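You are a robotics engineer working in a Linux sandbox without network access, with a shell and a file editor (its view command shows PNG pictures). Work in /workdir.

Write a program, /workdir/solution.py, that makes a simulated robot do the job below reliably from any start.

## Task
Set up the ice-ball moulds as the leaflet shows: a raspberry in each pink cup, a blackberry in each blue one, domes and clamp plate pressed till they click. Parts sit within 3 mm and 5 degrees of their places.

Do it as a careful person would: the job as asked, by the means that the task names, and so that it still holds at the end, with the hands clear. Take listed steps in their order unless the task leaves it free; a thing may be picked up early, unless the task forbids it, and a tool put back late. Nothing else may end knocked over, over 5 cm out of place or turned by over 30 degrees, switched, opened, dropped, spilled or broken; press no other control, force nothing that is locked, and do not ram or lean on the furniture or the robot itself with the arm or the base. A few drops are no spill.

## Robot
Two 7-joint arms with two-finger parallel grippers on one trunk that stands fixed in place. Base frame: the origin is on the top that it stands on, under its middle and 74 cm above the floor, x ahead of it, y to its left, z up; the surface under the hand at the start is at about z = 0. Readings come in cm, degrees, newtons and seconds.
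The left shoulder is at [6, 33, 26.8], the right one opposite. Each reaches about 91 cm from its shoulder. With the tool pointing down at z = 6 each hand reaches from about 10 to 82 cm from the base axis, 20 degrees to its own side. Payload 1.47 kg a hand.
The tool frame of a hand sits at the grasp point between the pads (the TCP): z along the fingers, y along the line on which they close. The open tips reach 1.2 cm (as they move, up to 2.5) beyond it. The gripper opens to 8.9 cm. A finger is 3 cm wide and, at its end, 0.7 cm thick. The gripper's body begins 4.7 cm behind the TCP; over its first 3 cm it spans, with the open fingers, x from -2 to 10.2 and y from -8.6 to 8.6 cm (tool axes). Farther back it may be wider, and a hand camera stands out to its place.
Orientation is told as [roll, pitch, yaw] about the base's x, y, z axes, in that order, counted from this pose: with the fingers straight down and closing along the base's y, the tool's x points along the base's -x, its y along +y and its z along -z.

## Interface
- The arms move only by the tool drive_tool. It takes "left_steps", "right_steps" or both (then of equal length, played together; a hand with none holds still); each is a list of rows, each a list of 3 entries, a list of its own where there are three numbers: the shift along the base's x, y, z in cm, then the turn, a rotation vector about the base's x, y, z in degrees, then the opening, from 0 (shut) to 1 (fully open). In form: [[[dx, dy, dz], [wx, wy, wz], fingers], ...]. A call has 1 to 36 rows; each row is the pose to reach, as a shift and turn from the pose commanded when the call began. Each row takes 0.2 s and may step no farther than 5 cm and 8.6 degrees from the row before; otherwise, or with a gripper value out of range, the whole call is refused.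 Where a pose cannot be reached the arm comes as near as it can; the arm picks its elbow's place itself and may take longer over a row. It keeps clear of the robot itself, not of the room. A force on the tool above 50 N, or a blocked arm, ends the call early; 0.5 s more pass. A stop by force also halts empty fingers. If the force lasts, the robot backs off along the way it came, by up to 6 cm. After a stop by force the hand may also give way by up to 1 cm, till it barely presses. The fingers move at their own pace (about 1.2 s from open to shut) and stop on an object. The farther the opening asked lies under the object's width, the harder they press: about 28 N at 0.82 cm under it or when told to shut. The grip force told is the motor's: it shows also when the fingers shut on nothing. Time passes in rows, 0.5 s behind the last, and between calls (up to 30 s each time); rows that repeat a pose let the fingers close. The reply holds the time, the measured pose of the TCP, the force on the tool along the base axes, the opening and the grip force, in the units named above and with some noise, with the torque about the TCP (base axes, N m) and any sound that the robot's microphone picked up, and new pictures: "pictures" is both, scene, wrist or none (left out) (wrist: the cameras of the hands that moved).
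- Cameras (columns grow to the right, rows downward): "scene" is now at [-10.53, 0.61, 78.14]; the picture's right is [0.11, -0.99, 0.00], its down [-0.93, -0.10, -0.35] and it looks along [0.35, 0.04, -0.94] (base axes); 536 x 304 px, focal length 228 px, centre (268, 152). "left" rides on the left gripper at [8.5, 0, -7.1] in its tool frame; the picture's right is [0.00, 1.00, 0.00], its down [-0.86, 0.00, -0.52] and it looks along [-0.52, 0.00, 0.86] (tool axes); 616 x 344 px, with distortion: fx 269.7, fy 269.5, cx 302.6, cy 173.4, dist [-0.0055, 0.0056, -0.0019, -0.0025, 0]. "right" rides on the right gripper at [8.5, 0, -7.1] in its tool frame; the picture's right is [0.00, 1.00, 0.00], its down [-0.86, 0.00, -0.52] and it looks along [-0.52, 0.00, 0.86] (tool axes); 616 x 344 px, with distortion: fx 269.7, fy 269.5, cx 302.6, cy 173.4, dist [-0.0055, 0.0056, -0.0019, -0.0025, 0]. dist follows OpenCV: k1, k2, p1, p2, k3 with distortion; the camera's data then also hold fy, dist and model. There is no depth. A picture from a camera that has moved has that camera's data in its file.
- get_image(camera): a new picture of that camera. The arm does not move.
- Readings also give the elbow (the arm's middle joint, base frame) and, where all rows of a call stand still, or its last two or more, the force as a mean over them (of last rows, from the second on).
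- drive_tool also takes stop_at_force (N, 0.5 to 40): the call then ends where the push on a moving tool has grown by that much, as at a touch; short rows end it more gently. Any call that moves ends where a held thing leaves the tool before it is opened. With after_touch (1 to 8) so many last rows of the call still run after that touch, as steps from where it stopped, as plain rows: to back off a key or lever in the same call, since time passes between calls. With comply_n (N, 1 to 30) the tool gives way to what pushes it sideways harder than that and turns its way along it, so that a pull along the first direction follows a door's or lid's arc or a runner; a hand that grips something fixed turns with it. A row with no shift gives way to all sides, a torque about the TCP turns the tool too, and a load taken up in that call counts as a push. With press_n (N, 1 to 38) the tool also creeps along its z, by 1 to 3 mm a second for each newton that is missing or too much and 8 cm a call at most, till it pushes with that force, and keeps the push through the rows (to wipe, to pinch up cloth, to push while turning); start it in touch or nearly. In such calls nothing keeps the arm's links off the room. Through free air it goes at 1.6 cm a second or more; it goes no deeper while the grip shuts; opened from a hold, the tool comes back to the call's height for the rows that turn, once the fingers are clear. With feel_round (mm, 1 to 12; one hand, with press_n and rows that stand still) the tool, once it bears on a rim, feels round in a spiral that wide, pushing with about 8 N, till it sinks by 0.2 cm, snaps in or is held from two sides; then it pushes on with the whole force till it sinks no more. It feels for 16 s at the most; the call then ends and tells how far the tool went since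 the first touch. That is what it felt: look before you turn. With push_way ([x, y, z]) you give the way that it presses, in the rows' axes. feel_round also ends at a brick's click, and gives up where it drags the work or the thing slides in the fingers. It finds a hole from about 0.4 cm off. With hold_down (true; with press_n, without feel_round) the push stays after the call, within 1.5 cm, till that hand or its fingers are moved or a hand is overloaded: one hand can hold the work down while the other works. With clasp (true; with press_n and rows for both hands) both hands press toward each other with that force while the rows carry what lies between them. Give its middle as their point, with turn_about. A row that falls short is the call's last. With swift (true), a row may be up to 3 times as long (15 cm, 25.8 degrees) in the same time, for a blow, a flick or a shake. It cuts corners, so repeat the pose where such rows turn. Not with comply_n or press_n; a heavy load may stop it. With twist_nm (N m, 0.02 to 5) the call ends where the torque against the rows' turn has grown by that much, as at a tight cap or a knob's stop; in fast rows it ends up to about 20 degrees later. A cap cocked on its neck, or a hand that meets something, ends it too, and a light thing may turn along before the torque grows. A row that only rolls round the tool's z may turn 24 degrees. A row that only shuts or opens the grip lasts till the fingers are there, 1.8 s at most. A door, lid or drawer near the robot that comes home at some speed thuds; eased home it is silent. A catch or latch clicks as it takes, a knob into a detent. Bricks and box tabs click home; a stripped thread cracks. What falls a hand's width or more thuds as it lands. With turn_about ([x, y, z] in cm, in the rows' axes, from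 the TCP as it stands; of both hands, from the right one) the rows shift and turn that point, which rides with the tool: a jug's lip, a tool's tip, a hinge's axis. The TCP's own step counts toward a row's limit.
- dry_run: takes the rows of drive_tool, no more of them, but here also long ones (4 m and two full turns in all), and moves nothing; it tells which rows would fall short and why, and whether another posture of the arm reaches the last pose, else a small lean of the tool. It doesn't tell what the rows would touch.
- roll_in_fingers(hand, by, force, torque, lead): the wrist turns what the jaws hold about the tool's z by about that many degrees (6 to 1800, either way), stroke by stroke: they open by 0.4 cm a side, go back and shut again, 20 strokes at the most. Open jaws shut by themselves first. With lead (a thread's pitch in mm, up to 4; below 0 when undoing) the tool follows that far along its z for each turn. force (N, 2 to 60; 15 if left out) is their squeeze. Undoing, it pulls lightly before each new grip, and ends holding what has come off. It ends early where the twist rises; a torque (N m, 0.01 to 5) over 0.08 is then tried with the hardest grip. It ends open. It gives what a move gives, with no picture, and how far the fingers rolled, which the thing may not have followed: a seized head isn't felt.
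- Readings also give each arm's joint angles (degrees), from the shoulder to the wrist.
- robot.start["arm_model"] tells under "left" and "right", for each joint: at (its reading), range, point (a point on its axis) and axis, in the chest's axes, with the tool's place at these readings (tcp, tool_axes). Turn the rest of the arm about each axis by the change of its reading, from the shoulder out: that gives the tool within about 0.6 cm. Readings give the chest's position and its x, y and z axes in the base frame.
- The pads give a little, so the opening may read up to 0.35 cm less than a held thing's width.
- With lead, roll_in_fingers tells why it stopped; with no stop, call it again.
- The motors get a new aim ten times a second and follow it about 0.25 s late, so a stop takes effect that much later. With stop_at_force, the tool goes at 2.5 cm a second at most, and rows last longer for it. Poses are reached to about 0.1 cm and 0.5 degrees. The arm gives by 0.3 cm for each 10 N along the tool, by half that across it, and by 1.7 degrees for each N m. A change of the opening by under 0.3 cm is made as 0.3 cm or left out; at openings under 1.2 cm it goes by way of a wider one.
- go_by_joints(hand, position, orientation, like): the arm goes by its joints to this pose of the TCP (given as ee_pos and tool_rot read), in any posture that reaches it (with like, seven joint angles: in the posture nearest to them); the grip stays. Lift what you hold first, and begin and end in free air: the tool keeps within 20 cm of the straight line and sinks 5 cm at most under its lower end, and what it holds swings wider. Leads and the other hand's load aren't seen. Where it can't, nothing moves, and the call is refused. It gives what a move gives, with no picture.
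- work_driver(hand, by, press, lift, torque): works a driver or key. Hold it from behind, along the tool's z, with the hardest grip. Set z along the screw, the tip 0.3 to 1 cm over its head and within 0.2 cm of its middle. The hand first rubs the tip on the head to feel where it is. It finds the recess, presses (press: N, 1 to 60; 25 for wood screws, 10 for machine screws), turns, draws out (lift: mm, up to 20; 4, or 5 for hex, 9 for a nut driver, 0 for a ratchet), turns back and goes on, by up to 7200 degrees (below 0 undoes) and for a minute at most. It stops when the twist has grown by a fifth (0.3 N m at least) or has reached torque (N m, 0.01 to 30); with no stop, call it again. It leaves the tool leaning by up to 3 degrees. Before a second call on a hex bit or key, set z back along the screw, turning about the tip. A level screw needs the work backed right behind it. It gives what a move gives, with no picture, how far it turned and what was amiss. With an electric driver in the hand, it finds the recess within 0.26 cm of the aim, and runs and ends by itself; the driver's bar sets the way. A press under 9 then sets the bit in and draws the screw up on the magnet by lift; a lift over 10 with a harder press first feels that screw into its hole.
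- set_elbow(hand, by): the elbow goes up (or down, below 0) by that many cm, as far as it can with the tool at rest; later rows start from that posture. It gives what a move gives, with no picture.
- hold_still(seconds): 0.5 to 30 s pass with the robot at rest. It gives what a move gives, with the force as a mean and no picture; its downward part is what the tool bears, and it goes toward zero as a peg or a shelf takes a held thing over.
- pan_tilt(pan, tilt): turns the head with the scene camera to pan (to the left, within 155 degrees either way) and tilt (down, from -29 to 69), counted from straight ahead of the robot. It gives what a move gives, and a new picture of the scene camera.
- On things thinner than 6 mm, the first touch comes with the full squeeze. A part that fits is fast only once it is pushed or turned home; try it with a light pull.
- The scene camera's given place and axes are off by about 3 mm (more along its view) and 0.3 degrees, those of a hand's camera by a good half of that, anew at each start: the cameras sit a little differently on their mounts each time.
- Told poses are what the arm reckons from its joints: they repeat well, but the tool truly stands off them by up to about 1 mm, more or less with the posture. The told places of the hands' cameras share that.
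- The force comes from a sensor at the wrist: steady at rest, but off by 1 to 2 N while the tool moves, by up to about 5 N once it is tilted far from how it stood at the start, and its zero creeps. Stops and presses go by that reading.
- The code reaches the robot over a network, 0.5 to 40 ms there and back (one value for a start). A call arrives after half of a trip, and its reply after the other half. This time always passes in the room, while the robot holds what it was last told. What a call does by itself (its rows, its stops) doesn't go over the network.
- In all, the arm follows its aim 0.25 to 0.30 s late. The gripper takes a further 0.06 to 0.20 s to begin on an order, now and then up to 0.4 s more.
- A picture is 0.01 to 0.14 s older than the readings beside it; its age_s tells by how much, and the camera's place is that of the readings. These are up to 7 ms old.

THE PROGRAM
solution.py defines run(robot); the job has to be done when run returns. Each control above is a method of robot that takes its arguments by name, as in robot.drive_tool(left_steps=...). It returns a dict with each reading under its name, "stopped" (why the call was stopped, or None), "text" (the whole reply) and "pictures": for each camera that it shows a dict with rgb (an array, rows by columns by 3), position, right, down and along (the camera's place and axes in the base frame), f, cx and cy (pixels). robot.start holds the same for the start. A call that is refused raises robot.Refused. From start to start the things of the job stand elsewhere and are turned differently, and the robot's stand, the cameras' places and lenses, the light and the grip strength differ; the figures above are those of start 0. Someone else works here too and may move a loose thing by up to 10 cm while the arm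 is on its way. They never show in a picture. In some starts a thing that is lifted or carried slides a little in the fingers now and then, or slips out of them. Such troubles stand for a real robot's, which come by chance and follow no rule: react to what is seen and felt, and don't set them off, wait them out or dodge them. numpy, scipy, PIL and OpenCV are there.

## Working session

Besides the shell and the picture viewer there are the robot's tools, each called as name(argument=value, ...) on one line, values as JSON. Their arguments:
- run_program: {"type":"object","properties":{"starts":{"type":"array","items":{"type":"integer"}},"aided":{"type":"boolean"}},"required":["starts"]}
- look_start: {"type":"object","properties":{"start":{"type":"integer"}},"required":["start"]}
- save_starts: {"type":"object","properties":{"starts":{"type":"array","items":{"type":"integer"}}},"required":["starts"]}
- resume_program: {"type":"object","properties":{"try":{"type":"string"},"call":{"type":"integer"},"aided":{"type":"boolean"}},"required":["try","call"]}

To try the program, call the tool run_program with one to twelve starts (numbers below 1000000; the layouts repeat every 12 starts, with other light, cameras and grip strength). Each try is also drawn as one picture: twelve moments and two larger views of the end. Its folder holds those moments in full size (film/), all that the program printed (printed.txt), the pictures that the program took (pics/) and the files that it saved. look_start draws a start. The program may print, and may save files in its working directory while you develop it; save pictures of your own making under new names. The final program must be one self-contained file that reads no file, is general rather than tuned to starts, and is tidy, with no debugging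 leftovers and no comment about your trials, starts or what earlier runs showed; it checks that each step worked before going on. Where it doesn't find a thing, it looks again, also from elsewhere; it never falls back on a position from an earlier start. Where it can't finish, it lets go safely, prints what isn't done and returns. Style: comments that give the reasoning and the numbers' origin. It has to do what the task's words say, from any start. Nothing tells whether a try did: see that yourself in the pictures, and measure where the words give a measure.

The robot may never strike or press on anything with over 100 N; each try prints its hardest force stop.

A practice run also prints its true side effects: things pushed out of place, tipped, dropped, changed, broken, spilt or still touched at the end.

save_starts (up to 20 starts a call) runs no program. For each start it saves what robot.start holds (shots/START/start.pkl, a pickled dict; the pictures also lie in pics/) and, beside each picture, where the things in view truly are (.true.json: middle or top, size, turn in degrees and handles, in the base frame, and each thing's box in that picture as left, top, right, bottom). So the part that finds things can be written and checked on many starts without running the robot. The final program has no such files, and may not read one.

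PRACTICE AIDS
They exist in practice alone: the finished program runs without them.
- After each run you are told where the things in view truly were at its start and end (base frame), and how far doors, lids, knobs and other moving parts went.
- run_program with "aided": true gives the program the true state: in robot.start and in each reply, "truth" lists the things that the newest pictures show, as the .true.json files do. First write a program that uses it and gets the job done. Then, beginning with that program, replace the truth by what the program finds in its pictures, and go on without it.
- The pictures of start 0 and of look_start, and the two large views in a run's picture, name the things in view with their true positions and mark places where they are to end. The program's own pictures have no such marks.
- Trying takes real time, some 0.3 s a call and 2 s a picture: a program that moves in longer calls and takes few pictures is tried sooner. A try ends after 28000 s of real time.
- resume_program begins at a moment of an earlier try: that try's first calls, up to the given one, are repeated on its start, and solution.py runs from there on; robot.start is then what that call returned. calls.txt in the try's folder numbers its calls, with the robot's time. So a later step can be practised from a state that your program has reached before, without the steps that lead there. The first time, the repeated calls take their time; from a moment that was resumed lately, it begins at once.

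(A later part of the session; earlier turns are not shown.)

```bash
cd /workdir && cat src/e_body.py src/f_map.py src/g_scout.py
```

```text
# ---------------------------------------------------------------------------------------------
# The robot: readings, short straight moves, moves by the joints, and pictures.

class Body:

    def __init__(self, robot):
        self.robot, self.readings = robot, robot.start
        self.arms = {hand: Arm(robot.start, hand) for hand in HANDS}
        self.asked = {hand: self.width(hand) for hand in HANDS}
        self.clicks = 0
        # Each hand's camera: its place and axes in the tool frame, and how surely that is known.
        self.mounts, self.sureness = {}, {hand: 0 for hand in HANDS}
        for hand in HANDS:
            (place, tool), (eye, axes) = self.pose(hand), told_pose(robot.start['pictures'][hand])
            self.mounts[hand] = (eye - place) @ tool, tool.T @ axes

    def note(self, reply):
        self.readings = reply
        self.clicks += any(sound in str(reply.get('heard')) for sound in ('snap', 'click'))
        return reply

    def pose(self, hand):
        angles = Rotation.from_euler('xyz', self.readings[hand + '_tool_rot'], degrees=True)
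        return np.array(self.readings[hand + '_ee_pos']), angles.as_matrix() @ FINGERS_DOWN

    def joints(self, hand):
        return np.array(self.readings[hand + '_joint angles'])

    def width(self, hand):
        return self.readings[hand + '_gripper_width']

    def squeeze(self, hand):
        return self.readings[hand + '_finger_force']

    def force(self, hand):
        return np.array(self.readings[hand + '_ft_force'])

    def drive(self, hand, place=None, axes=None, width=None, rest=0, step=2.5, **options):
        """Goes straight to a pose, `step` in a row, and rests there for so many rows.

        Returns why the call was stopped, or None.
        """
        here, now = self.pose(hand)
        shift = np.zeros(3) if place is None else place - here
        turn = Rotation.from_matrix(np.eye(3) if axes is None else axes @ now.T)
        turn = turn.as_rotvec(degrees=True)
        if width is not None:
            self.asked[hand] = width
        opening = float(np.clip(self.asked[hand] / FULL_WIDTH, 0, 1))
        count = int(min(max(length(shift) / step, length(turn) / 6), 28)) + 1
        rows = [[(share * shift).tolist(), (share * turn).tolist(), opening]
                for share in np.minimum(np.arange(1, count + rest + 1) / count, 1)]
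        try:
            return self.note(self.robot.drive_tool(**{hand + '_steps': rows}, **options))['stopped']
        except self.robot.Refused as refusal:
            raise Trouble(f'a move of the {hand} hand was refused: {refusal}') from refusal

    def swing(self, hand, goal):
        """Goes along the straight joint line toward a posture, as far as one call can.

        Returns the posture that was aimed at, or None if even a short step is refused.
        """
        start = self.joints(hand)
        line = np.linspace(start, goal, 17)
        places, axes = self.arms[hand].tool(line)
        # The robot takes such a move only if the tool neither strays nor sinks much, and it may
        # lose the posture where the wrist goes through its stretched position in a long step.
        strays = length(places - np.linspace(places[0], places[-1], 17)).max()
        sinks = places[[0, -1], 2].min() - places[:, 2].min()
        short = np.abs(goal - start).max() < 12
        if not short and (strays > 15 or sinks > 3.5 or start[5] * goal[5] < 0):
            return self.swing(hand, line[8])
        angles = Rotation.from_matrix(axes[-1] @ FINGERS_DOWN).as_euler('xyz', degrees=True)
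        try:
            reply = self.robot.go_by_joints(hand=hand, position=places[-1].tolist(),
                                            orientation=angles.tolist(), like=goal.tolist())
        except self.robot.Refused:
            return None if short else self.swing(hand, line[8])
        if self.note(reply)['stopped']:
            raise Trouble(f'the {hand} arm was stopped on its way: {reply["stopped"]}')
        return goal

    def hand_view(self, hand):
        """The hand camera's picture of the last reply.

        The camera sits some 2 mm off its told place, which is all the play that a cup has in its
        well.  The open fingers, whose place is known, show where it really sits.
        """
        (place, tool), (eye, axes) = self.pose(hand), self.mounts[hand]
        view = View(self.readings['pictures'][hand], place + tool @ eye, tool @ axes, 0.1)
        if self.width(hand) > FULL_WIDTH - 0.05 and self.sureness[hand] < 0.9:
            fingers, share = fit(view, [Thing('fingers', place, tool)], [], 0.6 * np.eye(6)[:3])
            if share > max(self.sureness[hand], 0.5):
                view.eye = view.eye + place - fingers.place
                self.mounts[hand], self.sureness[hand] = ((view.eye - place) @ tool, axes), share
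        return view

    def view(self, camera, room):
        """The camera's picture of the last reply, with robot and leaflet marked as cover."""
        if camera in HANDS:
            view = self.hand_view(camera)
        else:
            picture = self.readings['pictures'][camera]
            view = View(picture, *told_pose(picture), 0.7)
        hulls = [drum_hull(drum) for drum in MAST[:-1]]
        for hand, arm in self.arms.items():
            place, axes = self.pose(hand)
            balls = arm.balls(self.joints(hand), self.width(hand)) + (0, 0, 0, 0.8)
            if hand == camera:   # of its own hand, a camera sees only the fingers
                balls = balls[:sum(map(len, arm.links[:5]))]
            hulls += [ball_hull(ball, view.eye) for ball in balls]
            hulls += [place + hull @ axes.T for hull in finger_hulls(self.width(hand))]
            hulls += [drum_hull(drum) for drum in arm.foot]
        view.hide(hulls + ([room.leaflet_hull()] if room.leaflet else []))
        view.tell_colours(room.ground)
        return view


# ---------------------------------------------------------------------------------------------
# What is where.  Things may be moved at any time, so every picture corrects the map.

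TRAY_SURE = 0.4   # the share of its edges that has to show for the tray to count as seen
LOST = 1.5        # the doubt about the place of a tray that has to be searched for


class Map:

    def __init__(self):
        self.room = Room()
        self.tray = None
        self.laid = []    # the parts that are set up, with poses in the tray's frame
        self.loose = []

    def seated(self, part):
        """A part with its pose in the tray's frame, as it stands in the base frame."""
        return part.moved(self.tray.place + self.tray.axes @ part.place, self.tray.axes @ part.axes)

    def stack(self):
        """The tray and all that is in it."""
        return [self.tray] + [self.seated(part) for part in self.laid] if self.tray else []

    def edged_stack(self):
        """The stack's parts whose edges can be fitted; a dome hides the rim of its cup."""
        return [thing for thing in self.stack() if thing.shape in (TRAY, CUP, PLATE)]

    def obstacles(self, but=None):
        return [drum + (0, 0, min(thing.doubt, 1.5), 0, 0) for thing in self.stack() + self.loose
                if thing is not but for drum in thing.drums('drums')]

    def of_kind(self, kind):
        return [thing for thing in self.loose if thing.kind == kind]

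    def missing(self):
        kinds = [thing.kind for thing in self.stack() + self.loose]
        return [kind for kind, count in COUNTS.items() if kinds.count(kind) < count]

    def fit_tray(self, view, guess, span, turn):
        """The tray's pose near a guess, by its edges and those of what is in it."""
        known, self.tray = self.tray, guess
        things, domes = self.edged_stack(), [t for t in self.stack() if t.shape is DOME]
        self.tray = known
        tray, share = fit(view, things, drums_of(domes), level_freedoms(span, turn))
        tray.doubt = view.error + 0.4 / view.scale(tray.place)
        return tray, share

    def track_tray(self, view):
        """Follows the tray; returns whether this picture showed it."""
        if self.tray:
            tray, share = self.fit_tray(view, self.tray, 0.7 + self.tray.doubt, 3)
            if share > TRAY_SURE:
                # A poorer look counts only if it tells that the tray has moved.
                if (tray.doubt < self.tray.doubt + 0.01 or view.scale(tray.place) > 11
                        or length(tray.place - self.tray.place) > 0.3 + 2 * tray.doubt):
                    self.tray = tray
                return True
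        # It has been moved, or is not in the picture.  Square as it is, it is taken to have turned
        # least; at first, to face as the leaflet does.
        facing = self.tray.yaw if self.tray else heading(self.room.leaflet[1][:, 0])
        guesses = candidates(view, self.room, 'tray')
        fits = [self.fit_tray(view, guess.moved(guess.place, rz(
            facing + wrapped(guess.yaw - facing, 90))), 2.0, 9) for guess in guesses[:2]]
        tray, share = max(fits, key=lambda result: result[1], default=(None, 0))
        if share > TRAY_SURE + 0.15:
            self.tray = tray
            return True
        if self.tray:
            wood, shown = view.share('wood', self.tray.place + circle(5, 1.5))
            if (wood * shown).mean() > 0.4:
                self.tray.doubt = LOST
        return False

    def shows_seated(self, view, part):
        """Whether the picture shows the part's colour where the part is to end."""
        height, radius = part.shape.patch
        patch = self.seated(part).place + np.vstack([circle(radius * share, height, 16)
                                                     for share in (0.75, 1)])
        colour, shown = view.share(COLOURS[part.kind], patch)
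        return shown.mean() > 0.3 and colour[shown].mean() > 0.3

    def notice(self, view):
        """Adds the loose things that a picture shows, and drops those that it shows to be gone."""
        view.hide(hulls_of(self.stack()), wholly=True)
        kept = []
        for thing in self.loose:
            there = match(view, thing, 0)
            others = drums_of(other for other in self.loose if other is not thing)
            middle = thing.place + thing.shape.spot[0] * UP
            if (not there or there.score > 0.15 or there.doubt > max(0.6, thing.doubt)
                    or behind(middle[None], view.eye, others)[0]):
                kept.append(thing)
        self.loose = kept
        # Big things come first: each hides its patch of the picture from the search for the next.
        for kind in ('clamp plate', 'pink cup', 'blue cup', 'raspberry', 'blackberry', 'dome'):
            if sum(part.kind == kind for part in self.laid) == COUNTS[kind]:
                continue
            for new in candidates(view, self.room, kind):
                view.hide(new.hulls(), wholly=True)
                rivals = [old for old in self.loose if length((old.place - new.place)[:2])
                          < max(old.shape.spot[1], new.shape.spot[1], 2.2)]
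                if any(old.doubt < new.doubt and length(old.place - new.place) < 2 * new.doubt + 0.3
                       or old.shape.spot[1] > new.shape.spot[1] for old in rivals):
                    continue
                self.loose = [old for old in self.loose if old not in rivals] + [new]


# ---------------------------------------------------------------------------------------------
# Getting about and looking round.

CRUISE = 8.0     # on long moves, hand and load stay above the tallest thing, a dome in its cup
RISE = 9.3       # how high a part is lifted, and from where it is looked at: CRUISE and margins
TOUCH = 4.0      # the force that ends an approach: above the sensor's 2 N of error while moving
GENTLE = 0.15    # step in a row before a sure touch: the arm stops 0.25 s late, at 33 N for each cm


def load_balls(held):
    points = np.vstack(held.hulls())
    points = points[::len(points) // 24]
    return np.c_[points, np.full(len(points), 0.2)]


class Scout:
    """Moves the arms through free air and keeps the map up to date."""

    def __init__(self, robot):
        self.robot, self.body, self.map = robot, Body(robot), Map()
        self.random = np.random.default_rng(0)
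        self.parked = {hand: False for hand in HANDS}
        self.refused = {hand: [] for hand in HANDS}
        self.first_views = []
        self.hand = None   # the hand at work
        self.held = None   # what it holds, with its pose in the tool's frame

    def holds(self, hand):
        return hand == self.hand and self.held is not None

    def space(self, hand, width, drums=None, load=(), floor=CRUISE, shunned=(), alone=False):
        """The hand's free room; `alone` supposes that the other arm has been parked."""
        body, other = self.body, HANDS[hand == 'left']
        posture = self.park_posture(other) if alone else body.joints(other)
        drums = (self.map.obstacles() if drums is None else drums) + [
            drum for arm in body.arms.values() for drum in arm.foot]
        return Space(body.arms[hand], body.arms[other].balls(posture, body.width(other)),
                     self.map.room, drums, width, load, floor, shunned)

    def go(self, hand, goal, **more):
        """Takes the arm and its load to a posture, round all that is known to be in the way."""
        body, path = self.body, None
        self.parked[hand] = False
        load = load_balls(self.held) if self.holds(hand) else ()
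        for _ in range(60):
            if travel(body.joints(hand), goal) < 1:
                return
            path = path or self.space(hand, body.width(hand), load=load, **more).route(
                body.joints(hand), goal, self.random, self.refused[hand])
            if not path:
                break
            aim = body.swing(hand, path[0])
            if aim is None:
                self.refused[hand].append((body.joints(hand), path[0]))
            elif travel(aim, goal) < 1:
                return
            # The arm may end in a somewhat different posture; the rest is then planned anew.
            if aim is None or travel(body.joints(hand), aim) > 6:
                path = None
            elif aim is path[0]:
                path.pop(0)
        raise Blocked(f'no free way was found for the {hand} arm')

    def park_posture(self, hand):
        """Hand high and turned away from the other arm, as far as the wall allows."""
        if self.parked[hand]:
            return self.body.joints(hand)
        arm = self.body.arms[hand]
        outward = np.arange(-20, 131, 5.0)
        postures = np.tile([0, -22, 0, 112, 0, 90, 0.0], (len(outward), 1))
        postures[:, 0] = outward * np.sign(arm.shoulder[1]) * arm.sign[0]
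        balls = [arm.balls(posture, FULL_WIDTH) for posture in postures]
        gaps = np.array([(self.map.room.gaps(b[:, :3]) - b[:, 3]).min() for b in balls])
        return postures[(np.abs(outward - 65) + 300 * ramp(gaps, 7, 0)).argmin()]

    def park(self, hand):
        if not self.parked[hand]:
            self.go(hand, self.park_posture(hand), floor=CRUISE + 4)
            self.parked[hand] = True

    def take(self, hand):
        """Makes room for this hand."""
        self.park(HANDS[hand == 'left'])

    def picture(self, hand):
        """A picture from the hand at rest; the extra row lets the arm settle first."""
        self.body.drive(hand, pictures='wrist')
        return self.body.view(hand, self.map.room)

    def head_picture(self, pan, tilt):
        self.body.note(self.robot.pan_tilt(pan=pan, tilt=tilt))
        return self.body.view('scene', self.map.room)

    def look(self, view):
        """Takes a picture into the map; returns whether it showed the tray."""
        if self.held:
            view.hide(from_frame(self.held, *self.body.pose(self.hand)).hulls(), wholly=True)
        tray_seen = self.map.track_tray(view)
        self.map.notice(view)
        return tray_seen

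    def find_room(self):
        """Finds leaflet and table before any long move, turning the head until both are seen."""
        body, room = self.body, self.map.room
        views = [body.view(camera, room) for camera in ('scene',) + HANDS]
        # Straight up is free: the hands start before the leaflet, which leans away from them.
        for hand in HANDS:
            place = body.pose(hand)[0]
            if place[2] < room.HEIGHT + 7:
                body.drive(hand, np.r_[place[:2], room.HEIGHT + 7])
        for pan, tilt in ((0, 62), (30, 55), (-30, 55), (0, 45), (60, 55), (-60, 55)):
            views.append(self.head_picture(pan, tilt))
            if room.find_leaflet(views):
                for view in views:
                    view.hide([room.leaflet_hull()])
                    view.tell_colours(room.ground)
                if room.find_table(views):
                    self.first_views = views
                    return
        raise Trouble('the leaflet and the table were not found')

    def lookouts(self, hand, cells):
        """Postures from which the hand's camera looks down on the table, and what each sees."""
        arm, room = self.body.arms[hand], self.map.room
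        places = np.repeat(room.grid(12, 29).reshape(-1, 3), 4, 0)
        yaws = heading(places - arm.shoulder) + np.resize([180, 90, -90, 180], len(places))
        # At a tilt of 31 degrees the camera looks straight down; at 0, back towards the arm.
        postures, index = arm.postures(places, tool_axes(yaws, np.resize([31, 31, 31, 0], len(yaws))))
        good = (arm.strain(postures) < 1.2) & (
            self.space(hand, FULL_WIDTH, alone=True).slack(postures) > 2)
        postures = postures[good][np.unique(index[good], return_index=True)[1]]
        screens = MAST + [(*other.shoulder[:2], 7, 0, 35) for other in self.body.arms.values()] + [
            (*(room.leaflet[0] + room.leaflet[1] @ (x, 12, 0))[:2], 8, 0, 24) for x in (-14, 0, 14)]
        sights = []
        for place, axes in zip(*arm.tool(postures)):
            # The camera's place and axes on the tool; fingers fill the lowest third of its picture.
            eye = place + axes @ (8.5, 0, -7.1)
            right, down, along = np.array([(0, 1, 0), (-0.86, 0, -0.52), (-0.52, 0, 0.86)]) @ (
                (cells - eye) @ axes).T
            sights.append((np.abs(right) < along) & (down > -0.52 * along) & (down < 0.15 * along)
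                          & (length(cells - eye) < 62) & ~behind(cells, eye, screens))
        return [(hand, posture, sight) for posture, sight in zip(postures, sights)]

    def survey(self, enough):
        """Looks over the table, each time from where most is new, until `enough` says so."""
        room = self.map.room
        cells = room.grid(3, 1.5).reshape(-1, 3)
        beyond_leaflet = ((cells - room.leaflet[0]) @ room.leaflet[1])[:, :2]
        # What no camera has seen counts most; the head's camera misses berries and domes at times.
        worth = np.where((np.abs(beyond_leaflet[:, 0]) < 24) & (beyond_leaflet[:, 1] > -2), 0, 1.0)
        worth *= room.on_table(cells) * (1.2 - ramp(length(cells), 30, 100))

        def take_in(view, left):
            seen = np.all([view.shows(cells + step) for step in circle(3, 0, 4)], 0)
            worth[seen & (length(cells - view.eye) < (65 if left < 0.2 else 120))] *= left
            self.look(view)

        take_in(self.head_picture(0, 66), 0.3)
        lookouts = [lookout for hand in HANDS for lookout in self.lookouts(hand, cells)]
        for _ in range(14):
            if not lookouts or enough(worth):
                break
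            gains = [worth[sight].sum() / (1 + travel(self.body.joints(hand), posture) / 400)
                     for hand, posture, sight in lookouts]
            hand, posture, sight = lookouts.pop(np.argmax(gains))
            try:
                self.take(hand)
                if not self.holds(hand):
                    self.body.drive(hand, width=FULL_WIDTH)
                self.go(hand, posture, floor=CRUISE + 4)
            except Blocked:
                continue
            worth[sight] *= 0.7
            take_in(self.picture(hand), 0.1)

    def find_all(self):
        room = self.map.room
        self.find_room()
        for view in self.first_views:
            self.look(view)
        for hand in sorted(HANDS, key=lambda hand: abs(self.body.pose(hand)[0][1]), reverse=True):
            self.park(hand)
        # With the arms out of the way, more of the table's edges and of the leaflet shows.
        views = [self.head_picture(pan, 58) for pan in (25, -25)]
        room.find_table(self.first_views + views)
        for view in views:
            self.look(view)
        self.survey(lambda worth: not self.map.missing())

    def find(self, kind):
        """Searches the table for a part that is not where it was."""
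        def found(_):
            return self.map.tray and self.map.tray.doubt < LOST and (
                kind == 'tray' or self.map.of_kind(kind))

        if not found(None):
            self.survey(found)
        if not found(None):
            raise NotFound(f'no {kind} is to be seen')
```

```bash
cd /workdir && cat src/h_job.py
```

```text
# ---------------------------------------------------------------------------------------------
# The job.

TILTS = (0, 15, -15, 30, 45, 55)   # a leaning hand reaches parts close to the robot itself


def grip_pose(shape, yaw, tilt):
    """The TCP's place from the part's origin, and the tool's axes, for a grip on the part.

    The fingers close on the part's axis.  If they lean, their lower corner comes near that axis.
    """
    axes = tool_axes(yaw, tilt)
    aside = -0.8 * np.clip(tilt / 25, -1, 1)
    height = shape.tips + (1.5 - np.abs(aside)) * np.abs(np.sin(np.radians(tilt)))
    return (np.multiply.outer(height, UP) - aside[..., None] * axes[..., 0]
            - tip_reach(shape.width) * axes[..., 2]), axes


def station_place(place, axes, height=RISE):
    """The place that lies so much higher than a pose, back along the fingers."""
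    return place + height * axes[..., 2] / axes[..., 2:, 2]


def carrying_pose(held, place, axes):
    """The tool's pose that gives a held part this pose."""
    tool = axes @ held.axes.T
    return place - tool @ held.place, tool


@dataclass
class Station:
    """A posture in free air, and the pose that is reached from it on a straight line."""
    cost: float
    posture: np.ndarray
    place: np.ndarray
    axes: np.ndarray


class Job(Scout):

    def __init__(self, robot):
        super().__init__(robot)
        self.source = None    # for a part on its way: where it was gripped, and how it stood
        self.way_out = None   # the place that the hand came down from, while it is down
        self.gape = None      # the opening that frees the fingers down there
        self.trying = None    # the hand and posture of the present attempt
        self.failed = []      # those of the attempts that were blocked
        self.mistaken = []    # places at which a closer look did not find the expected part

    # ----------------------------------------------------------------------------- planning

    def stations(self, hand, space, places, axes, away):
        """Stations for the poses, each `away` from its pose, the best first."""
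        arm = self.body.arms[hand]
        outer, index = arm.postures(places + away, axes)
        inner, reached = arm.solve(outer, places[index], axes[index])
        good = reached & (travel(outer, inner) < 50)
        outer, inner, index = outer[good], inner[good], index[good]
        slack = space.slack(np.stack([outer, (outer + inner) / 2, inner])).min(0)
        costs = arm.strain(inner) + 4 * ramp(slack, 2, 0) ** 2
        for who, posture in self.failed:
            costs += 4 * (who == hand) * ramp(travel(outer, posture), 45, 15)
        return [Station(costs[k], outer[k], places[index[k]], axes[index[k]])
                for k in np.argsort(costs) if slack[k] > 0]

    def grip_space(self, hand, thing):
        return self.space(hand, thing.shape.gape, self.map.obstacles(but=thing), floor=-9, alone=True)

    def grips(self, hand, thing, tilt):
        """Stations from which the hand can come down on a part along its fingers."""
        yaws = thing.yaw + np.arange(0, 360, 15.0)
        offsets, axes = grip_pose(thing.shape, yaws, 0 * yaws + tilt)
        found = self.stations(hand, self.grip_space(hand, thing), thing.place + offsets, axes,
                              station_place(0, axes))
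        if tilt:   # the part then leaves on a slant, and must not meet its neighbours
            others = self.map.obstacles(but=thing) + MAST
            found = [station for station in found if drum_gaps(
                np.vstack(thing.hulls())[:, None] + np.outer(
                    np.arange(1, RISE), station.axes[:, 2] / station.axes[2, 2]), others).min() > 0.3]
        for station in found:
            station.cost += abs(tilt) / 12 + travel(self.body.joints(hand), station.posture) / 250
            if thing.shape.slab:   # taken square, so that the camera looks over a side
                station.cost += abs(wrapped(heading(station.axes[:, 1]) - thing.yaw, 90)) / 45
        return found

    def release_place(self, seat):
        """Where a part is let go.  Fingers do not fit into a cup, so they stay above its rim."""
        if seat.shape is BERRY:
            return np.r_[seat.place[:2], CUP_RIM + 0.15 - BERRY.tips]
        return seat.place

    def settings(self, hand, held, seat, start):
        """Stations from which the held part can be lowered onto its seat."""
        turns = np.arange(0, 360, 90.0 if held.shape.slab else 15.0)
        places, axes = carrying_pose(held, self.release_place(seat), seat.axes @ rz(turns))
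        # What lies under the seat, and the flat of the tray, cannot meet the fingers.
        drums = [drum for drum in self.map.obstacles()
                 if length(drum[:2] - seat.place[:2]) > 2 and drum[4] > seat.place[2] + held.shape.tips - 0.3]
        space = self.space(hand, held.shape.width + 1.3, drums, floor=-9, alone=True)
        away = np.tile((RISE - self.release_place(seat)[2]) * UP, (len(turns), 1))
        found = self.stations(hand, space, places, axes, away)
        for station in found:
            station.cost += travel(start, station.posture) / 250
            # From beyond the tray's middle, the post would hide the seat from the camera.
            outward = (seat.place - self.map.tray.place)[:2] / 6.08
            station.cost += 2.5 * ramp(outward @ station.axes[:2, 0], 0.3, -0.9) * (length(outward) > 0.5)
        return sorted(found, key=lambda station: station.cost)

    def choose(self, seat):
        """The part, hand and grip with which picking up and setting down are easiest."""
        best, settings, things = (np.inf, None), {}, self.map.of_kind(seat.kind)
        things = [thing for thing in things if length(thing.place - seat.place) < 2] or things
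        for tilt in TILTS:
            for thing in things:
                for hand in HANDS:
                    base = (2 * (1 - thing.score) + thing.doubt + 1.5 * (hand != self.hand)
                            + 4 * sum(length(thing.place - place) < 3 for place in self.mistaken))
                    if base + abs(tilt) / 12 > best[0]:
                        continue
                    for grip in self.grips(hand, thing, tilt)[:12]:
                        held = in_frame(thing, grip.place, grip.axes)
                        key = (hand, tilt, thing.shape.slab and round(heading(grip.axes[:, 1]) - thing.yaw) % 90)
                        if key not in settings:
                            settings[key] = self.settings(hand, held, seat, grip.posture)[:1]
                        for setting in settings[key]:
                            if base + grip.cost + setting.cost < best[0]:
                                best = (base + grip.cost + setting.cost, (hand, thing, grip))
        if best[1] is None:
            raise Trouble(f'no hand can bring a {seat.kind} to its place')
        return best[1]

    # ----------------------------------------------------------------------------- short moves

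    def lower(self, place, axes, step=0.5):
        """Goes to a pose, `step` in a row, and stops at a touch; returns whether there was one."""
        body = self.body
        if self.way_out is None:
            self.way_out = body.pose(self.hand)[0]
        stopped = body.drive(self.hand, place, axes, step=step, stop_at_force=TOUCH)
        if stopped and self.held:
            self.check_hold()
        if 'out of reach' in body.readings['text']:
            raise Blocked(f'the {self.hand} hand does not get there')
        return bool(stopped)

    def rise(self):
        """Goes back up the way that the hand came down."""
        if self.way_out is not None:
            place, self.way_out = self.way_out, None
            self.body.drive(self.hand, place, step=1.5)

    def release(self):
        self.body.drive(self.hand, width=self.gape, rest=2)
        self.held = None

    def squeezes(self, count):
        """Readings of the grip force: a faint one drowns in their 0.3 N of noise."""
        yield self.body.squeeze(self.hand)
        for _ in range(count - 1):
            self.body.drive(self.hand)
            yield self.body.squeeze(self.hand)

    def check_hold(self):
        """Raises Trouble if the fingers no longer feel the part.  Empty ones read 0.2 N at most."""
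        if self.held.shape is BERRY:
            holds = any(squeeze > 0.35 for squeeze in self.squeezes(8))
        else:
            holds = self.body.squeeze(self.hand) > 5
        if not holds:
            kind, self.held = self.held.kind, None
            raise Trouble(f'the {kind} is not in the fingers')

    # ----------------------------------------------------------------------------- picking up

    def pinpoint(self, view, thing, span):
        """The part's exact pose in a close picture, or None if it is not there."""
        others = [other for other in self.map.stack() + self.map.loose if other is not thing]
        found, share = fit(view, [thing], drums_of(others, 'solids'),
                           level_freedoms(span, 7 * span * bool(thing.shape.slab)))
        return found if share > 0.3 else None

    def sight(self, thing):
        """Looks down on the part that the hand has come for, and corrects its place in the map."""
        view = self.picture(self.hand)
        cover = view.cover.copy()
        self.look(view)
        view.cover = cover
        near = [other for other in self.map.of_kind(thing.kind)
                if length(other.place - thing.place) < 2.2]
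        if not near:
            raise Trouble(f'the {thing.kind} is not where it was seen')
        part = self.pinpoint(view, near[0], 1.0)
        if not part:
            self.map.loose.remove(near[0])
            self.mistaken.append(near[0].place)
            raise Blocked(f'what was taken for a {thing.kind} does not look like one from close by')
        near[0].place, near[0].axes = part.place, part.axes
        return near[0]

    def close_on(self, shape):
        """Grips firmly, or a berry just enough: it weighs 0.05 N, and 7 N would dent it."""
        body, hand = self.body, self.hand
        if shape is not BERRY:
            body.drive(hand, width=shape.width - 0.9, rest=3)
            return body.squeeze(hand) > 5 and abs(body.width(hand) - shape.width) < 0.25
        # A berry is 2.0 to 2.2 across and gives 1 N for each half millimetre.  The fingers make
        # so small a step only by way of a wider opening.
        for width in np.arange(2.21, 1.8, -0.05):
            body.drive(hand, width=2.7, rest=1)
            body.drive(hand, width=width, rest=3)
            squeeze = body.squeeze(hand)
            if squeeze > 1.2 or squeeze > 0.35 and np.mean(list(self.squeezes(4))) > 0.7:
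                return True
        return False

    def pick(self, seat):
        body = self.body
        hand, thing, grip = self.choose(seat)
        self.hand, self.gape, self.trying = hand, thing.shape.gape, (hand, grip.posture)
        self.take(hand)
        body.drive(hand, width=self.gape)
        self.go(hand, grip.posture)

        seen, part = thing.moved(thing.place), self.sight(thing)
        turn = rz(wrapped(part.yaw - seen.yaw, 90) * bool(part.shape.slab))
        place, axes = part.place + turn @ (grip.place - seen.place), turn @ grip.axes
        way = np.linspace(station_place(place, axes), place, 4)
        postures, reached = body.arms[hand].solve(np.tile(body.joints(hand), (4, 1)), way, axes)
        if not reached.all() or self.grip_space(hand, part).slack(postures).min() < -0.3:
            raise Blocked(f'there is no room for the hand at the {part.kind}')
        body.drive(hand, way[0], axes)
        if self.lower(place, axes):
            raise Blocked(f'the hand was stopped on its way down to the {part.kind}')

        # Seen flat from between the fingers, its place is less exact than from above.
        between = self.pinpoint(self.picture(hand), part, 0.8)
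        if not between or length(between.place - part.place) > 0.5:
            raise Blocked(f'the {part.kind} is not between the fingers')
        if not self.close_on(part.shape):
            raise Blocked(f'the fingers did not close on the {part.kind} as they should')
        self.map.loose.remove(part)
        self.source = Station(0, grip.posture, place, axes), part
        self.held = in_frame(part, *body.pose(hand))
        self.held.place[1] = 0   # the fingers centre it
        self.rise()
        self.check_hold()

    def put_back(self):
        """Stands the held part where it was taken from.  Let go, it stands upright again."""
        hand, (grip, part) = self.hand, self.source
        self.take(hand)
        self.go(hand, grip.posture)
        self.body.drive(hand, station_place(grip.place, grip.axes), grip.axes)
        if self.lower(station_place(grip.place, grip.axes, 2), grip.axes):
            raise Trouble(f'the place that the {part.kind} came from is not free')
        self.lower(grip.place + 0.15 * UP, grip.axes, GENTLE)
        self.gape = part.shape.gape
        self.release()
        self.source = None
        self.map.loose.append(part)
        self.rise()

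    # ----------------------------------------------------------------------------- setting down

    def measure_held(self, view):
        """Measures how far the part has slid in the fingers."""
        place, axes = self.body.pose(self.hand)
        part = from_frame(self.held, place, axes)
        sink, shift = np.r_[UP, 0, 0, 0], np.r_[np.cross(axes[:, 1], UP), 0, 0, 0]
        spin, lean = np.r_[0, 0, 0, UP], np.r_[0, 0, 0, axes[:, 1]]
        if part.shape.slab:
            found = fit(view, [part], [], [0.8 * sink, 0.4 * shift, 9 * spin])[0]
            found, share = fit(view, [found], [], [0.2 * sink, 0.2 * shift, spin, 5 * lean])
        else:
            # One picture of a small round part tells only one direction; things slide downward.
            found, share = fit(view, [part], [], [0.7 * sink])
            share *= found.place[2] < part.place[2] - 0.15
        if share > 0.4:
            self.held = in_frame(found, place, axes)

    def aim(self, part):
        """Looks at the held part and the tray; returns the part's seat and the tool's pose there."""
        view = self.picture(self.hand)
        self.check_hold()
        if part.shape is not BERRY:
            self.measure_held(view)
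        now = from_frame(self.held, *self.body.pose(self.hand))
        view.hide(now.hulls(), wholly=True)
        if not self.map.track_tray(view):
            self.map.tray.doubt = LOST
            raise Blocked('the tray is not to be seen under the hand')
        seat = self.map.seated(part)
        turn = wrapped(now.yaw - seat.yaw, 90) if part.shape.slab else 0
        return (seat, *carrying_pose(self.held, self.release_place(seat), rz(now.yaw - turn)))

    def carry(self, seat):
        """Takes the held part to a station over its seat."""
        hand = self.hand
        found = self.settings(hand, self.held, seat, self.body.joints(hand))
        if not found:
            self.trying = hand, self.source[0].posture
            raise Misfit(f'held as it is, the {seat.kind} cannot be brought to its place')
        self.trying = hand, found[0].posture
        self.take(hand)
        # A berry is not carried over the other cups: from a wrong one it could not be taken back.
        shunned = [(*cup.place[:2], 2.2, 0, 99) for cup in self.map.stack() if seat.shape is BERRY
                   and cup.shape is CUP and length((cup.place - seat.place)[:2]) > 2]
        try:
            self.go(hand, found[0].posture, shunned=shunned)
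        except Blocked:
            self.go(hand, found[0].posture)

    def set_down(self, part):
        body, hand, shape = self.body, self.hand, part.shape
        expected = self.map.seated(part)
        self.carry(expected)
        seat, place, axes = self.aim(part)
        if length(seat.place - expected.place) > 1.5:
            raise Trouble('the tray has been moved')
        body.drive(hand, np.r_[place[:2], body.pose(hand)[0][2]], axes)

        # It is aimed again from 0.8 above the rim, or the spouts, that it has to pass.  If it
        # stops half as high as those, or higher, it has not passed them.
        hover, caught = {CUP: (1.9, 0.55), BERRY: (0, 0), DOME: (1.5, 0.4), PLATE: (2.7, 0.6)}[shape]
        self.gape, clicks = shape.width + (0.8 if shape is BERRY else 1.3), body.clicks
        for _ in range(2):
            if self.lower(place + hover * UP, axes):
                raise Misfit(f'the {part.kind} met something above its place')
            expected, (seat, place, axes) = seat, self.aim(part)
            if length(seat.place - expected.place) > 0.8:
                raise Trouble('the tray has been moved')
            self.lower(place + hover * UP, axes)
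            if shape is BERRY or (self.lower(place - 0.4 * UP, axes, GENTLE)
                                  and body.pose(hand)[0][2] < place[2] + caught):
                break
        else:
            raise Misfit(f'the {part.kind} does not go down into its place')
        if shape in (DOME, PLATE):
            self.press(clicks)
        self.release()
        self.rise()
        if not self.look_after(part, clicked=shape in (DOME, PLATE)):
            raise Trouble(f'the {part.kind} is not to be seen in its place')

    def press(self, clicks):
        """Presses the held part straight down, ever harder, until it clicks."""
        body, hand = self.body, self.hand
        unloaded = body.force(hand)
        for force in (10, 16, 22, 28, 33, 38, 38):
            if body.clicks > clicks:
                return
            # Under load the arm bends sideways, 0.015 for each newton, and would drag the tray.
            sideways = (body.force(hand) - unloaded) * (1, 1, 0)
            body.drive(hand, body.pose(hand)[0] + 0.015 * sideways, rest=4, press_n=force,
                       push_way=[0, 0, -1])
        if body.clicks == clicks:
            raise Misfit(f'the {self.held.kind} did not click')

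    def look_after(self, part, clicked=False, fallen=False):
        """Looks down from the hand that has just held the part; returns whether that is set up.

        A berry that has fallen into its cup is as it should be.  Anything else that has fallen
        into its seat counts as loose, to be taken again and set down properly.
        """
        self.body.drive(self.hand, width=FULL_WIDTH)
        view = self.picture(self.hand)
        if clicked or self.map.shows_seated(view, part):
            if fallen and part.shape is not BERRY:
                self.map.loose.append(self.map.seated(part))
            else:
                self.map.laid.append(part)
        self.look(view)
        return part in self.map.laid

    # ----------------------------------------------------------------------------- the steps

    def recover(self, trouble):
        """Gets the hand up and clear after a trouble, so that the step can start over."""
        if isinstance(trouble, Blocked):
            self.failed.append(self.trying)
        if self.held:
            with suppress(Trouble):
                self.check_hold()
        if not self.held and self.way_out is not None:
            self.release()
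        self.rise()
        if self.held and isinstance(trouble, Misfit):
            self.put_back()

    def bring(self, part):
        """Does one step of the leaflet, starting over where something goes wrong."""
        trouble = None
        for _ in range(10):
            try:
                if trouble:
                    self.recover(trouble)
                if self.source and not self.held:   # it has left the fingers, right here
                    self.source = None
                    if self.look_after(part, fallen=True):
                        return
                self.find('tray')
                if not self.held:
                    self.find(part.kind)
                    self.pick(self.map.seated(part))
                self.set_down(part)
                self.source = None
                return
            except NotFound:
                raise
            except Trouble as new:
                trouble = new
                print(f'{part.kind}: {trouble}')
        raise Trouble(f'the {part.kind} could not be put in its place')

    def leave(self):
        """Lets go of what is held, where it came from, and takes both hands clear."""
        with suppress(Trouble):
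            self.recover(Misfit())
        for hand in HANDS if self.map.room.table else ():
            with suppress(Trouble):
                self.park(hand)


def leaflet_steps():
    """The parts in the leaflet's order, with their poses in the tray's frame.

    Seen from before the leaflet, pink is far right and near left, blue on the other diagonal.
    """
    layers = ((('pink cup', 'blue cup'), WELL_FLOOR), (('raspberry', 'blackberry'), BERRY_SEAT),
              (('dome', 'dome'), DOME_SEAT))
    return [Thing(kinds[well % 2], np.r_[WELLS[well], z]) for kinds, z in layers
            for well in range(4)] + [Thing('clamp plate', PLATE_SEAT * UP)]


STEPS = leaflet_steps()


def run(robot):
    job = Job(robot)
    try:
        job.find_all()
        for part in STEPS:
            job.bring(part)
    except Trouble as trouble:
        left = ', '.join(part.kind for part in STEPS if part not in job.map.laid)
        print(f'Stopped, as {trouble}.  Not done: {left}.')
    job.leave()
```

```bash
cd /workdir && cat dev/tail.py dev/build.py && cat dev/logs.py && tail -40 runs/024_start14/detail.txt | cut -c1-260
```

```text
# ---- dev only: logging of calls, truth and fits
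import pickle as _pk, time as _tm, traceback as _tb, os as _os, builtins as _bi
_NAMES={'blue mould cup':'blue cup','pink mould cup':'pink cup','frosted dome':'dome','large blackberry':'blackberry','large raspberry':'raspberry','teal clamp plate':'clamp plate','white mould tray':'tray'}
_D=[]
def _p(*a): _D.append(' '.join(map(str,a)))
def print(*a):
    _p(f'#{_R.n} !!',*a); _bi.print(f'#{_R.n}',*a)
class _Rec:
    def __init__(s,r): s._r=r; s.start=r.start; s.Refused=r.Refused; s.log=[('start',{},s._slim(r.start))]; s.truth=r.start.get('truth',[]); s.n=0; s.t=0
    def _slim(s,rep):
        rep=dict(rep); rep.pop('text',0); rep['pictures']={c:dict(p,rgb=cv2.imencode('.png',p['rgb'])[1]) for c,p in (rep.get('pictures') or {}).items()}; return rep
    def __getattr__(s,name):
        def call(**kw):
            s.n+=1
            try: rep=getattr(s._r,name)(**kw)
            except s.Refused as e:
                s.log.append((name,kw,str(e))); _p(f'   #{s.n} REFUSED',name,str(e)[:200]); raise
            s.log.append((name,kw,s._slim(rep)))
            s.t=rep.get('time_s',s.t)
            if rep.get('pictures') and 'truth' in rep: s.truth=rep['truth']
            h=kw.get('hand') or ('left' if 'left_steps' in kw else 'right')
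            odd=[f'{k}={str(v)[:90]}' for k,v in rep.items() if v and (k in('stopped','heard') or 'reach' in k or 'short' in k)]
            if name=='go_by_joints':
                a=Arm(s.start,h); c=a.centres(np.array([rep[h+'_joint angles'],kw['like']]),np.zeros((1,4))); d=length(c[0]-c[1]).max()
                if d>4: odd.append(f"POSTURE off {d:.0f}cm like {np.round(kw['like'])} by {np.round(np.array(rep[h+'_joint angles'])-kw['like'])}")
            if odd or 'press_n' in kw: _p(f'   #{s.n}',name[:5],kw.get('press_n',''),rep[h+'_ee_pos'],'F',rep[h+'_ft_force'],'w',rep[h+'_gripper_width'],*[o.replace('the force on the tool changed by as much as was asked','touch').split('; the comm')[0] for o in odd])
            return rep
        return call
def _err(t):
    c=[x for x in _R.truth if _NAMES.get(x['name'])==t.kind]
    if not c: return ''
    x=min(c,key=lambda x:length(np.array(x['centre'][:2])-t.place[:2])); mid=t.place+t.axes[:,2]*x['size'][2]/2
    return f"err {np.round(mid-x['centre'],2)}"+(f" yaw {wrapped(t.yaw-x['yaw'],90):.1f}" if t.shape.slab else '')+(f" TILT {x['tilt']}" if x.get('tilt',0)>2 else '')
def _wrap(owner,name,after=None,before=None):
    f=owner[name] if isinstance(owner,dict) else getattr(owner,name)
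    def g(*a,**k):
        if before: before(*a,**k)
        r=f(*a,**k)
        if after: after(r,*a,**k)
        return r
    if isinstance(owner,dict): owner[name]=g
    else: setattr(owner,name,g)
_wrap(globals(),'fit',lambda r,v,th,*a:_p(f'     #{_R.n} fit {r[0].kind} {r[1]:.2f} s{v.scale(r[0].place):.0f} d{np.round(r[0].place-th[0].place,2)}'+(f' dyaw {wrapped(r[0].yaw-th[0].yaw):.1f}' if r[0].shape.slab else ''),_err(r[0]) if r[1]>.3 else '') if r[1]>0 else 0)
_wrap(Job,'choose',lambda r,s,seat:_p(f'  #{_R.n} choose',r[0],r[1].place.round(1),f'score {r[1].score:.2f} cost {r[2].cost:.1f} tilt {np.degrees(np.arcsin(r[2].axes[2,0])):.0f}',r[2].posture.round(),_err(r[1])))
_wrap(Job,'bring',before=lambda s,p:_p(f'#{_R.n} t={_R.t:.0f} ===',p.kind,p.place))
def _inhand(r,s,v):
    c=[x for x in _R.truth if _NAMES.get(x['name'])==s.held.kind]; P,A=s.body.pose(s.hand); now=from_frame(s.held,P,A)
    if not c: return
    x=min(c,key=lambda x:length(np.array(x['centre'])-now.place)); mid=now.place+now.axes[:,2]*x['size'][2]/2
    _p(f'     #{_R.n} inhand true-believed (tool)',np.round((x['centre']-mid)@A,2),'tilt',x.get('tilt',0))
_wrap(Job,'measure_held',_inhand)
_wrap(Job,'close_on',lambda r,s,sh:_p(f'     #{_R.n} closed ask {s.body.asked[s.hand]:.2f}',s.body.width(s.hand),s.body.squeeze(s.hand),r))
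_wrap(Job,'lower',lambda r,s,place,axes,step=.5:_p(f'     #{_R.n} gentle',s.held and s.held.kind,r,f'over {s.body.pose(s.hand)[0][2]-place[2]-.4:.2f}') if step<.5 else 0)
def _seated(r,m,v,part):
    h,rad=part.shape.patch; c,sh=v.share(COLOURS[part.kind],m.seated(part).place+np.vstack([circle(rad*k,h,16) for k in(.75,1)]))
    _p(f'     #{_R.n} seated {part.kind} {r} shown {sh.mean():.2f} colour {c[sh].mean() if sh.any() else 0:.2f}')
_wrap(Map,'shows_seated',_seated)
_wrap(Scout,'survey',lambda r,s,e:_p(f'  #{_R.n} survey done; missing',s.map.missing(),[(t.kind,*t.place[:2].round(1).tolist(),round(float(t.score),2),round(float(t.doubt),1)) for t in s.map.loose]))
_wrap(Space,'route',lambda r,*a:_p(f'  #{_R.n} route',r and len(r)) if r is None or len(r)>2 else 0)
_run=run
def run(robot):
    global _R
    _R=_Rec(robot); t=_tm.process_time()
    try: _run(_R)
    except Exception: print(_tb.format_exc()[-700:])
    finally:
        print(f'END t={_R.t:.0f} cpu {_tm.process_time()-t:.0f}')
        open('detail.txt','w').write('\n'.join(_D)+'\n'); _pk.dump(_R.log,open('log.pkl','wb'))
"""build.py [tail]: src/*.py -> solution.py (with dev/<tail>.py appended for dev runs)"""
import glob,sys
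def source(): return ''.join(open(f).read() for f in sorted(glob.glob('/workdir/src/*.py'))).rstrip()+'\n'
def module(tail=None):
    import types
    s=source()+(open(f'/workdir/dev/{tail}.py').read() if tail else '')
    open('/tmp/sol_dev.py','w').write(s)
    m=types.ModuleType('sol'); sys.modules['sol']=m; exec(compile(s,'/tmp/sol_dev.py','exec'),m.__dict__); return m
if __name__=='__main__':
    s=source()+''.join('\n\n'+open(f'/workdir/dev/{t}.py').read() for t in sys.argv[1:])
    compile(s,'solution.py','exec'); open('/workdir/solution.py','w').write(s); print(len(s.splitlines()),'lines')
exec(open('dev/t7.py').read().split("if __name__")[0])
def load(run):
    L=pickle.load(open(f'/workdir/runs/{run}/log.pkl','rb')); return L
def full(rep):
    rep=dict(rep); rep['pictures']={c:dict(p,rgb=cv2.imdecode(p['rgb'],1)) for c,p in rep.get('pictures',{}).items()}; return rep
def hand_of(kw): return kw.get('hand') or ('left' if 'left_steps' in kw else 'right')
def show(L,a,b):
    for n in range(a,b+1):
        name,kw,r=L[n]
        if isinstance(r,str): print(n,name,'REFUSED',r); continue
        h=hand_of(kw); rows=kw.get(h+'_steps')
        print(n,name[:5],h[0],f"t{r.get('time_s',0):.1f}",(f'rows {len(rows)} d{np.round(rows[-1][0],2)} ask {rows[-1][2]*8.88:.2f}' if rows else ''),{k:v for k,v in kw.items() if k not in(h+'_steps','hand','like','position','orientation')},'->',r.get(h+'_ee_pos'),'F',r.get(h+'_ft_force'),'w',r.get(h+'_gripper_width'),r.get(h+'_finger_force'),r.get('heard',''),(r.get('stopped') or '')[:70])
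def pics(L,ns,cols=3,scale=1,crop=None):
    ims=[]
    for n in ns:
        for c,p in L[n][2].get('pictures',{}).items():
            im=np.ascontiguousarray(cv2.imdecode(p['rgb'],1)[...,::-1])
            if crop: im=np.ascontiguousarray(im[crop[1]:crop[3],crop[0]:crop[2]])
            cv2.putText(im,f'{n}{c[0]}',(4,14),0,0.5,(0,255,255),1); ims.append(im)
    mont(ims,'view/a.png',cols,scale)
def truth_things(rep):
    return [(t,Thing(NAMES[t['name']],np.r_[t['centre'][:2],t['centre'][2]-t['size'][2]/2],rz(t['yaw']))) for t in rep.get('truth',[]) if t['name'] in NAMES]
if __name__=='__main__' and len(sys.argv)>2:
    L=load(sys.argv[1])
    if sys.argv[2]=='show': show(L,int(sys.argv[3]),int(sys.argv[4]))
    if sys.argv[2]=='pics': pics(L,[int(a) for a in sys.argv[5:]],int(sys.argv[3]),float(sys.argv[4]))
     #48 closed ask 4.86 5.8 23.4 True
     #51 fit blue cup 0.54 s20 d[0.   0.   0.02] err [-0.02  0.03 -0.01]
     #51 inhand true-believed (tool) [ 0.03  0.02 -0.03] tilt 0
     #51 fit tray 0.70 s11 d[-0.02 -0.03  0.  ] dyaw 0.2 err [ 0.02 -0.04  0.05] yaw 0.1
     #54 fit blue cup 0.59 s20 d[0.   0.   0.16] err [0.02 0.01 0.12]
     #54 inhand true-believed (tool) [-0.01  0.02 -0.04] tilt 0
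     #54 fit tray 0.55 s15 d[-0.04 -0.03  0.  ] dyaw 0.0 err [-0.02 -0.08  0.05] yaw 0.1
   #56 drive  [28.53, 9.21, 3.83] F [-0.1, 0.4, 0.4] w 5.8 stopped=stopped in row 15 (left hand): touch; the 
     #56 gentle blue cup True over 0.01
     #60 seated blue cup True shown 1.00 colour 1.00
     #60 fit tray 0.68 s11 d[0.02 0.05 0.  ] dyaw -0.1 err [ 0.   -0.03  0.05] yaw 0.0
#60 t=106 === pink cup [-4.3 -4.3  0.4]
  #60 choose right [17.2 21.4  0. ] score 0.91 cost 2.7 tilt -15 [ 67.  19.   4. 110.  18.  49.  90.] err [-0.32 -0.03  0.  ]
     #66 fit tray 0.84 s13 d[-0.07 -0.01  0.  ] dyaw 0.3 err [-0.07 -0.03  0.05] yaw 0.3
     #66 fit pink cup 0.90 s12 d[ 0.08 -0.02  0.  ] err [-0.03  0.04  0.  ]
     #69 fit pink cup 0.64 s20 d[-0.12  0.17  0.  ] err [-0.15  0.21  0.  ]
     #70 closed ask 4.86 5.71 27.0 True
     #74 fit pink cup 0.59 s20 d[0.   0.   0.04] err [ 0.02 -0.07  0.06]
     #74 inhand true-believed (tool) [0.06 0.04 0.01] tilt 0
     #74 fit tray 0.66 s11 d[ 0.09 -0.03  0.  ] dyaw -0.2 err [ 0.02 -0.07  0.05] yaw 0.1
     #77 fit pink cup 0.58 s20 d[0.  0.  0.1] err [0.01 0.   0.09]
     #77 inhand true-believed (tool) [ 0.   -0.01 -0.01] tilt 0
     #77 fit tray 0.60 s14 d[ 0.   -0.06  0.  ] dyaw 0.0 err [ 0.03 -0.13  0.05] yaw 0.1
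   #79 drive  [19.94, 10.1, 4.17] F [0.1, 0.0, 0.9] w 5.71 stopped=stopped in row 16 (right hand): touch; the
     #79 gentle pink cup True over -0.01
     #83 seated pink cup True shown 1.00 colour 1.00
     #83 fit tray 0.70 s11 d[-0.    0.02  0.  ] dyaw 0.2 err [ 0.02 -0.1   0.05] yaw 0.3
#83 t=149 === blue cup [ 4.3 -4.3  0.4]
#83 !! blue cup: no hand can bring a blue cup to its place
#83 !! blue cup: no hand can bring a blue cup to its place
#83 !! blue cup: no hand can bring a blue cup to its place
#83 !! blue cup: no hand can bring a blue cup to its place
#83 !! blue cup: no hand can bring a blue cup to its place
#83 !! blue cup: no hand can bring a blue cup to its place
#83 !! blue cup: no hand can bring a blue cup to its place
#83 !! blue cup: no hand can bring a blue cup to its place
#83 !! blue cup: no hand can bring a blue cup to its place
#83 !! blue cup: no hand can bring a blue cup to its place
#83 !! Stopped, as the blue cup could not be put in its place.  Not done: blue cup, raspberry, blackberry, raspberry, blackberry, dome, dome, dome, dome, clamp plate.
#85 !! END t=158 cpu 16
```

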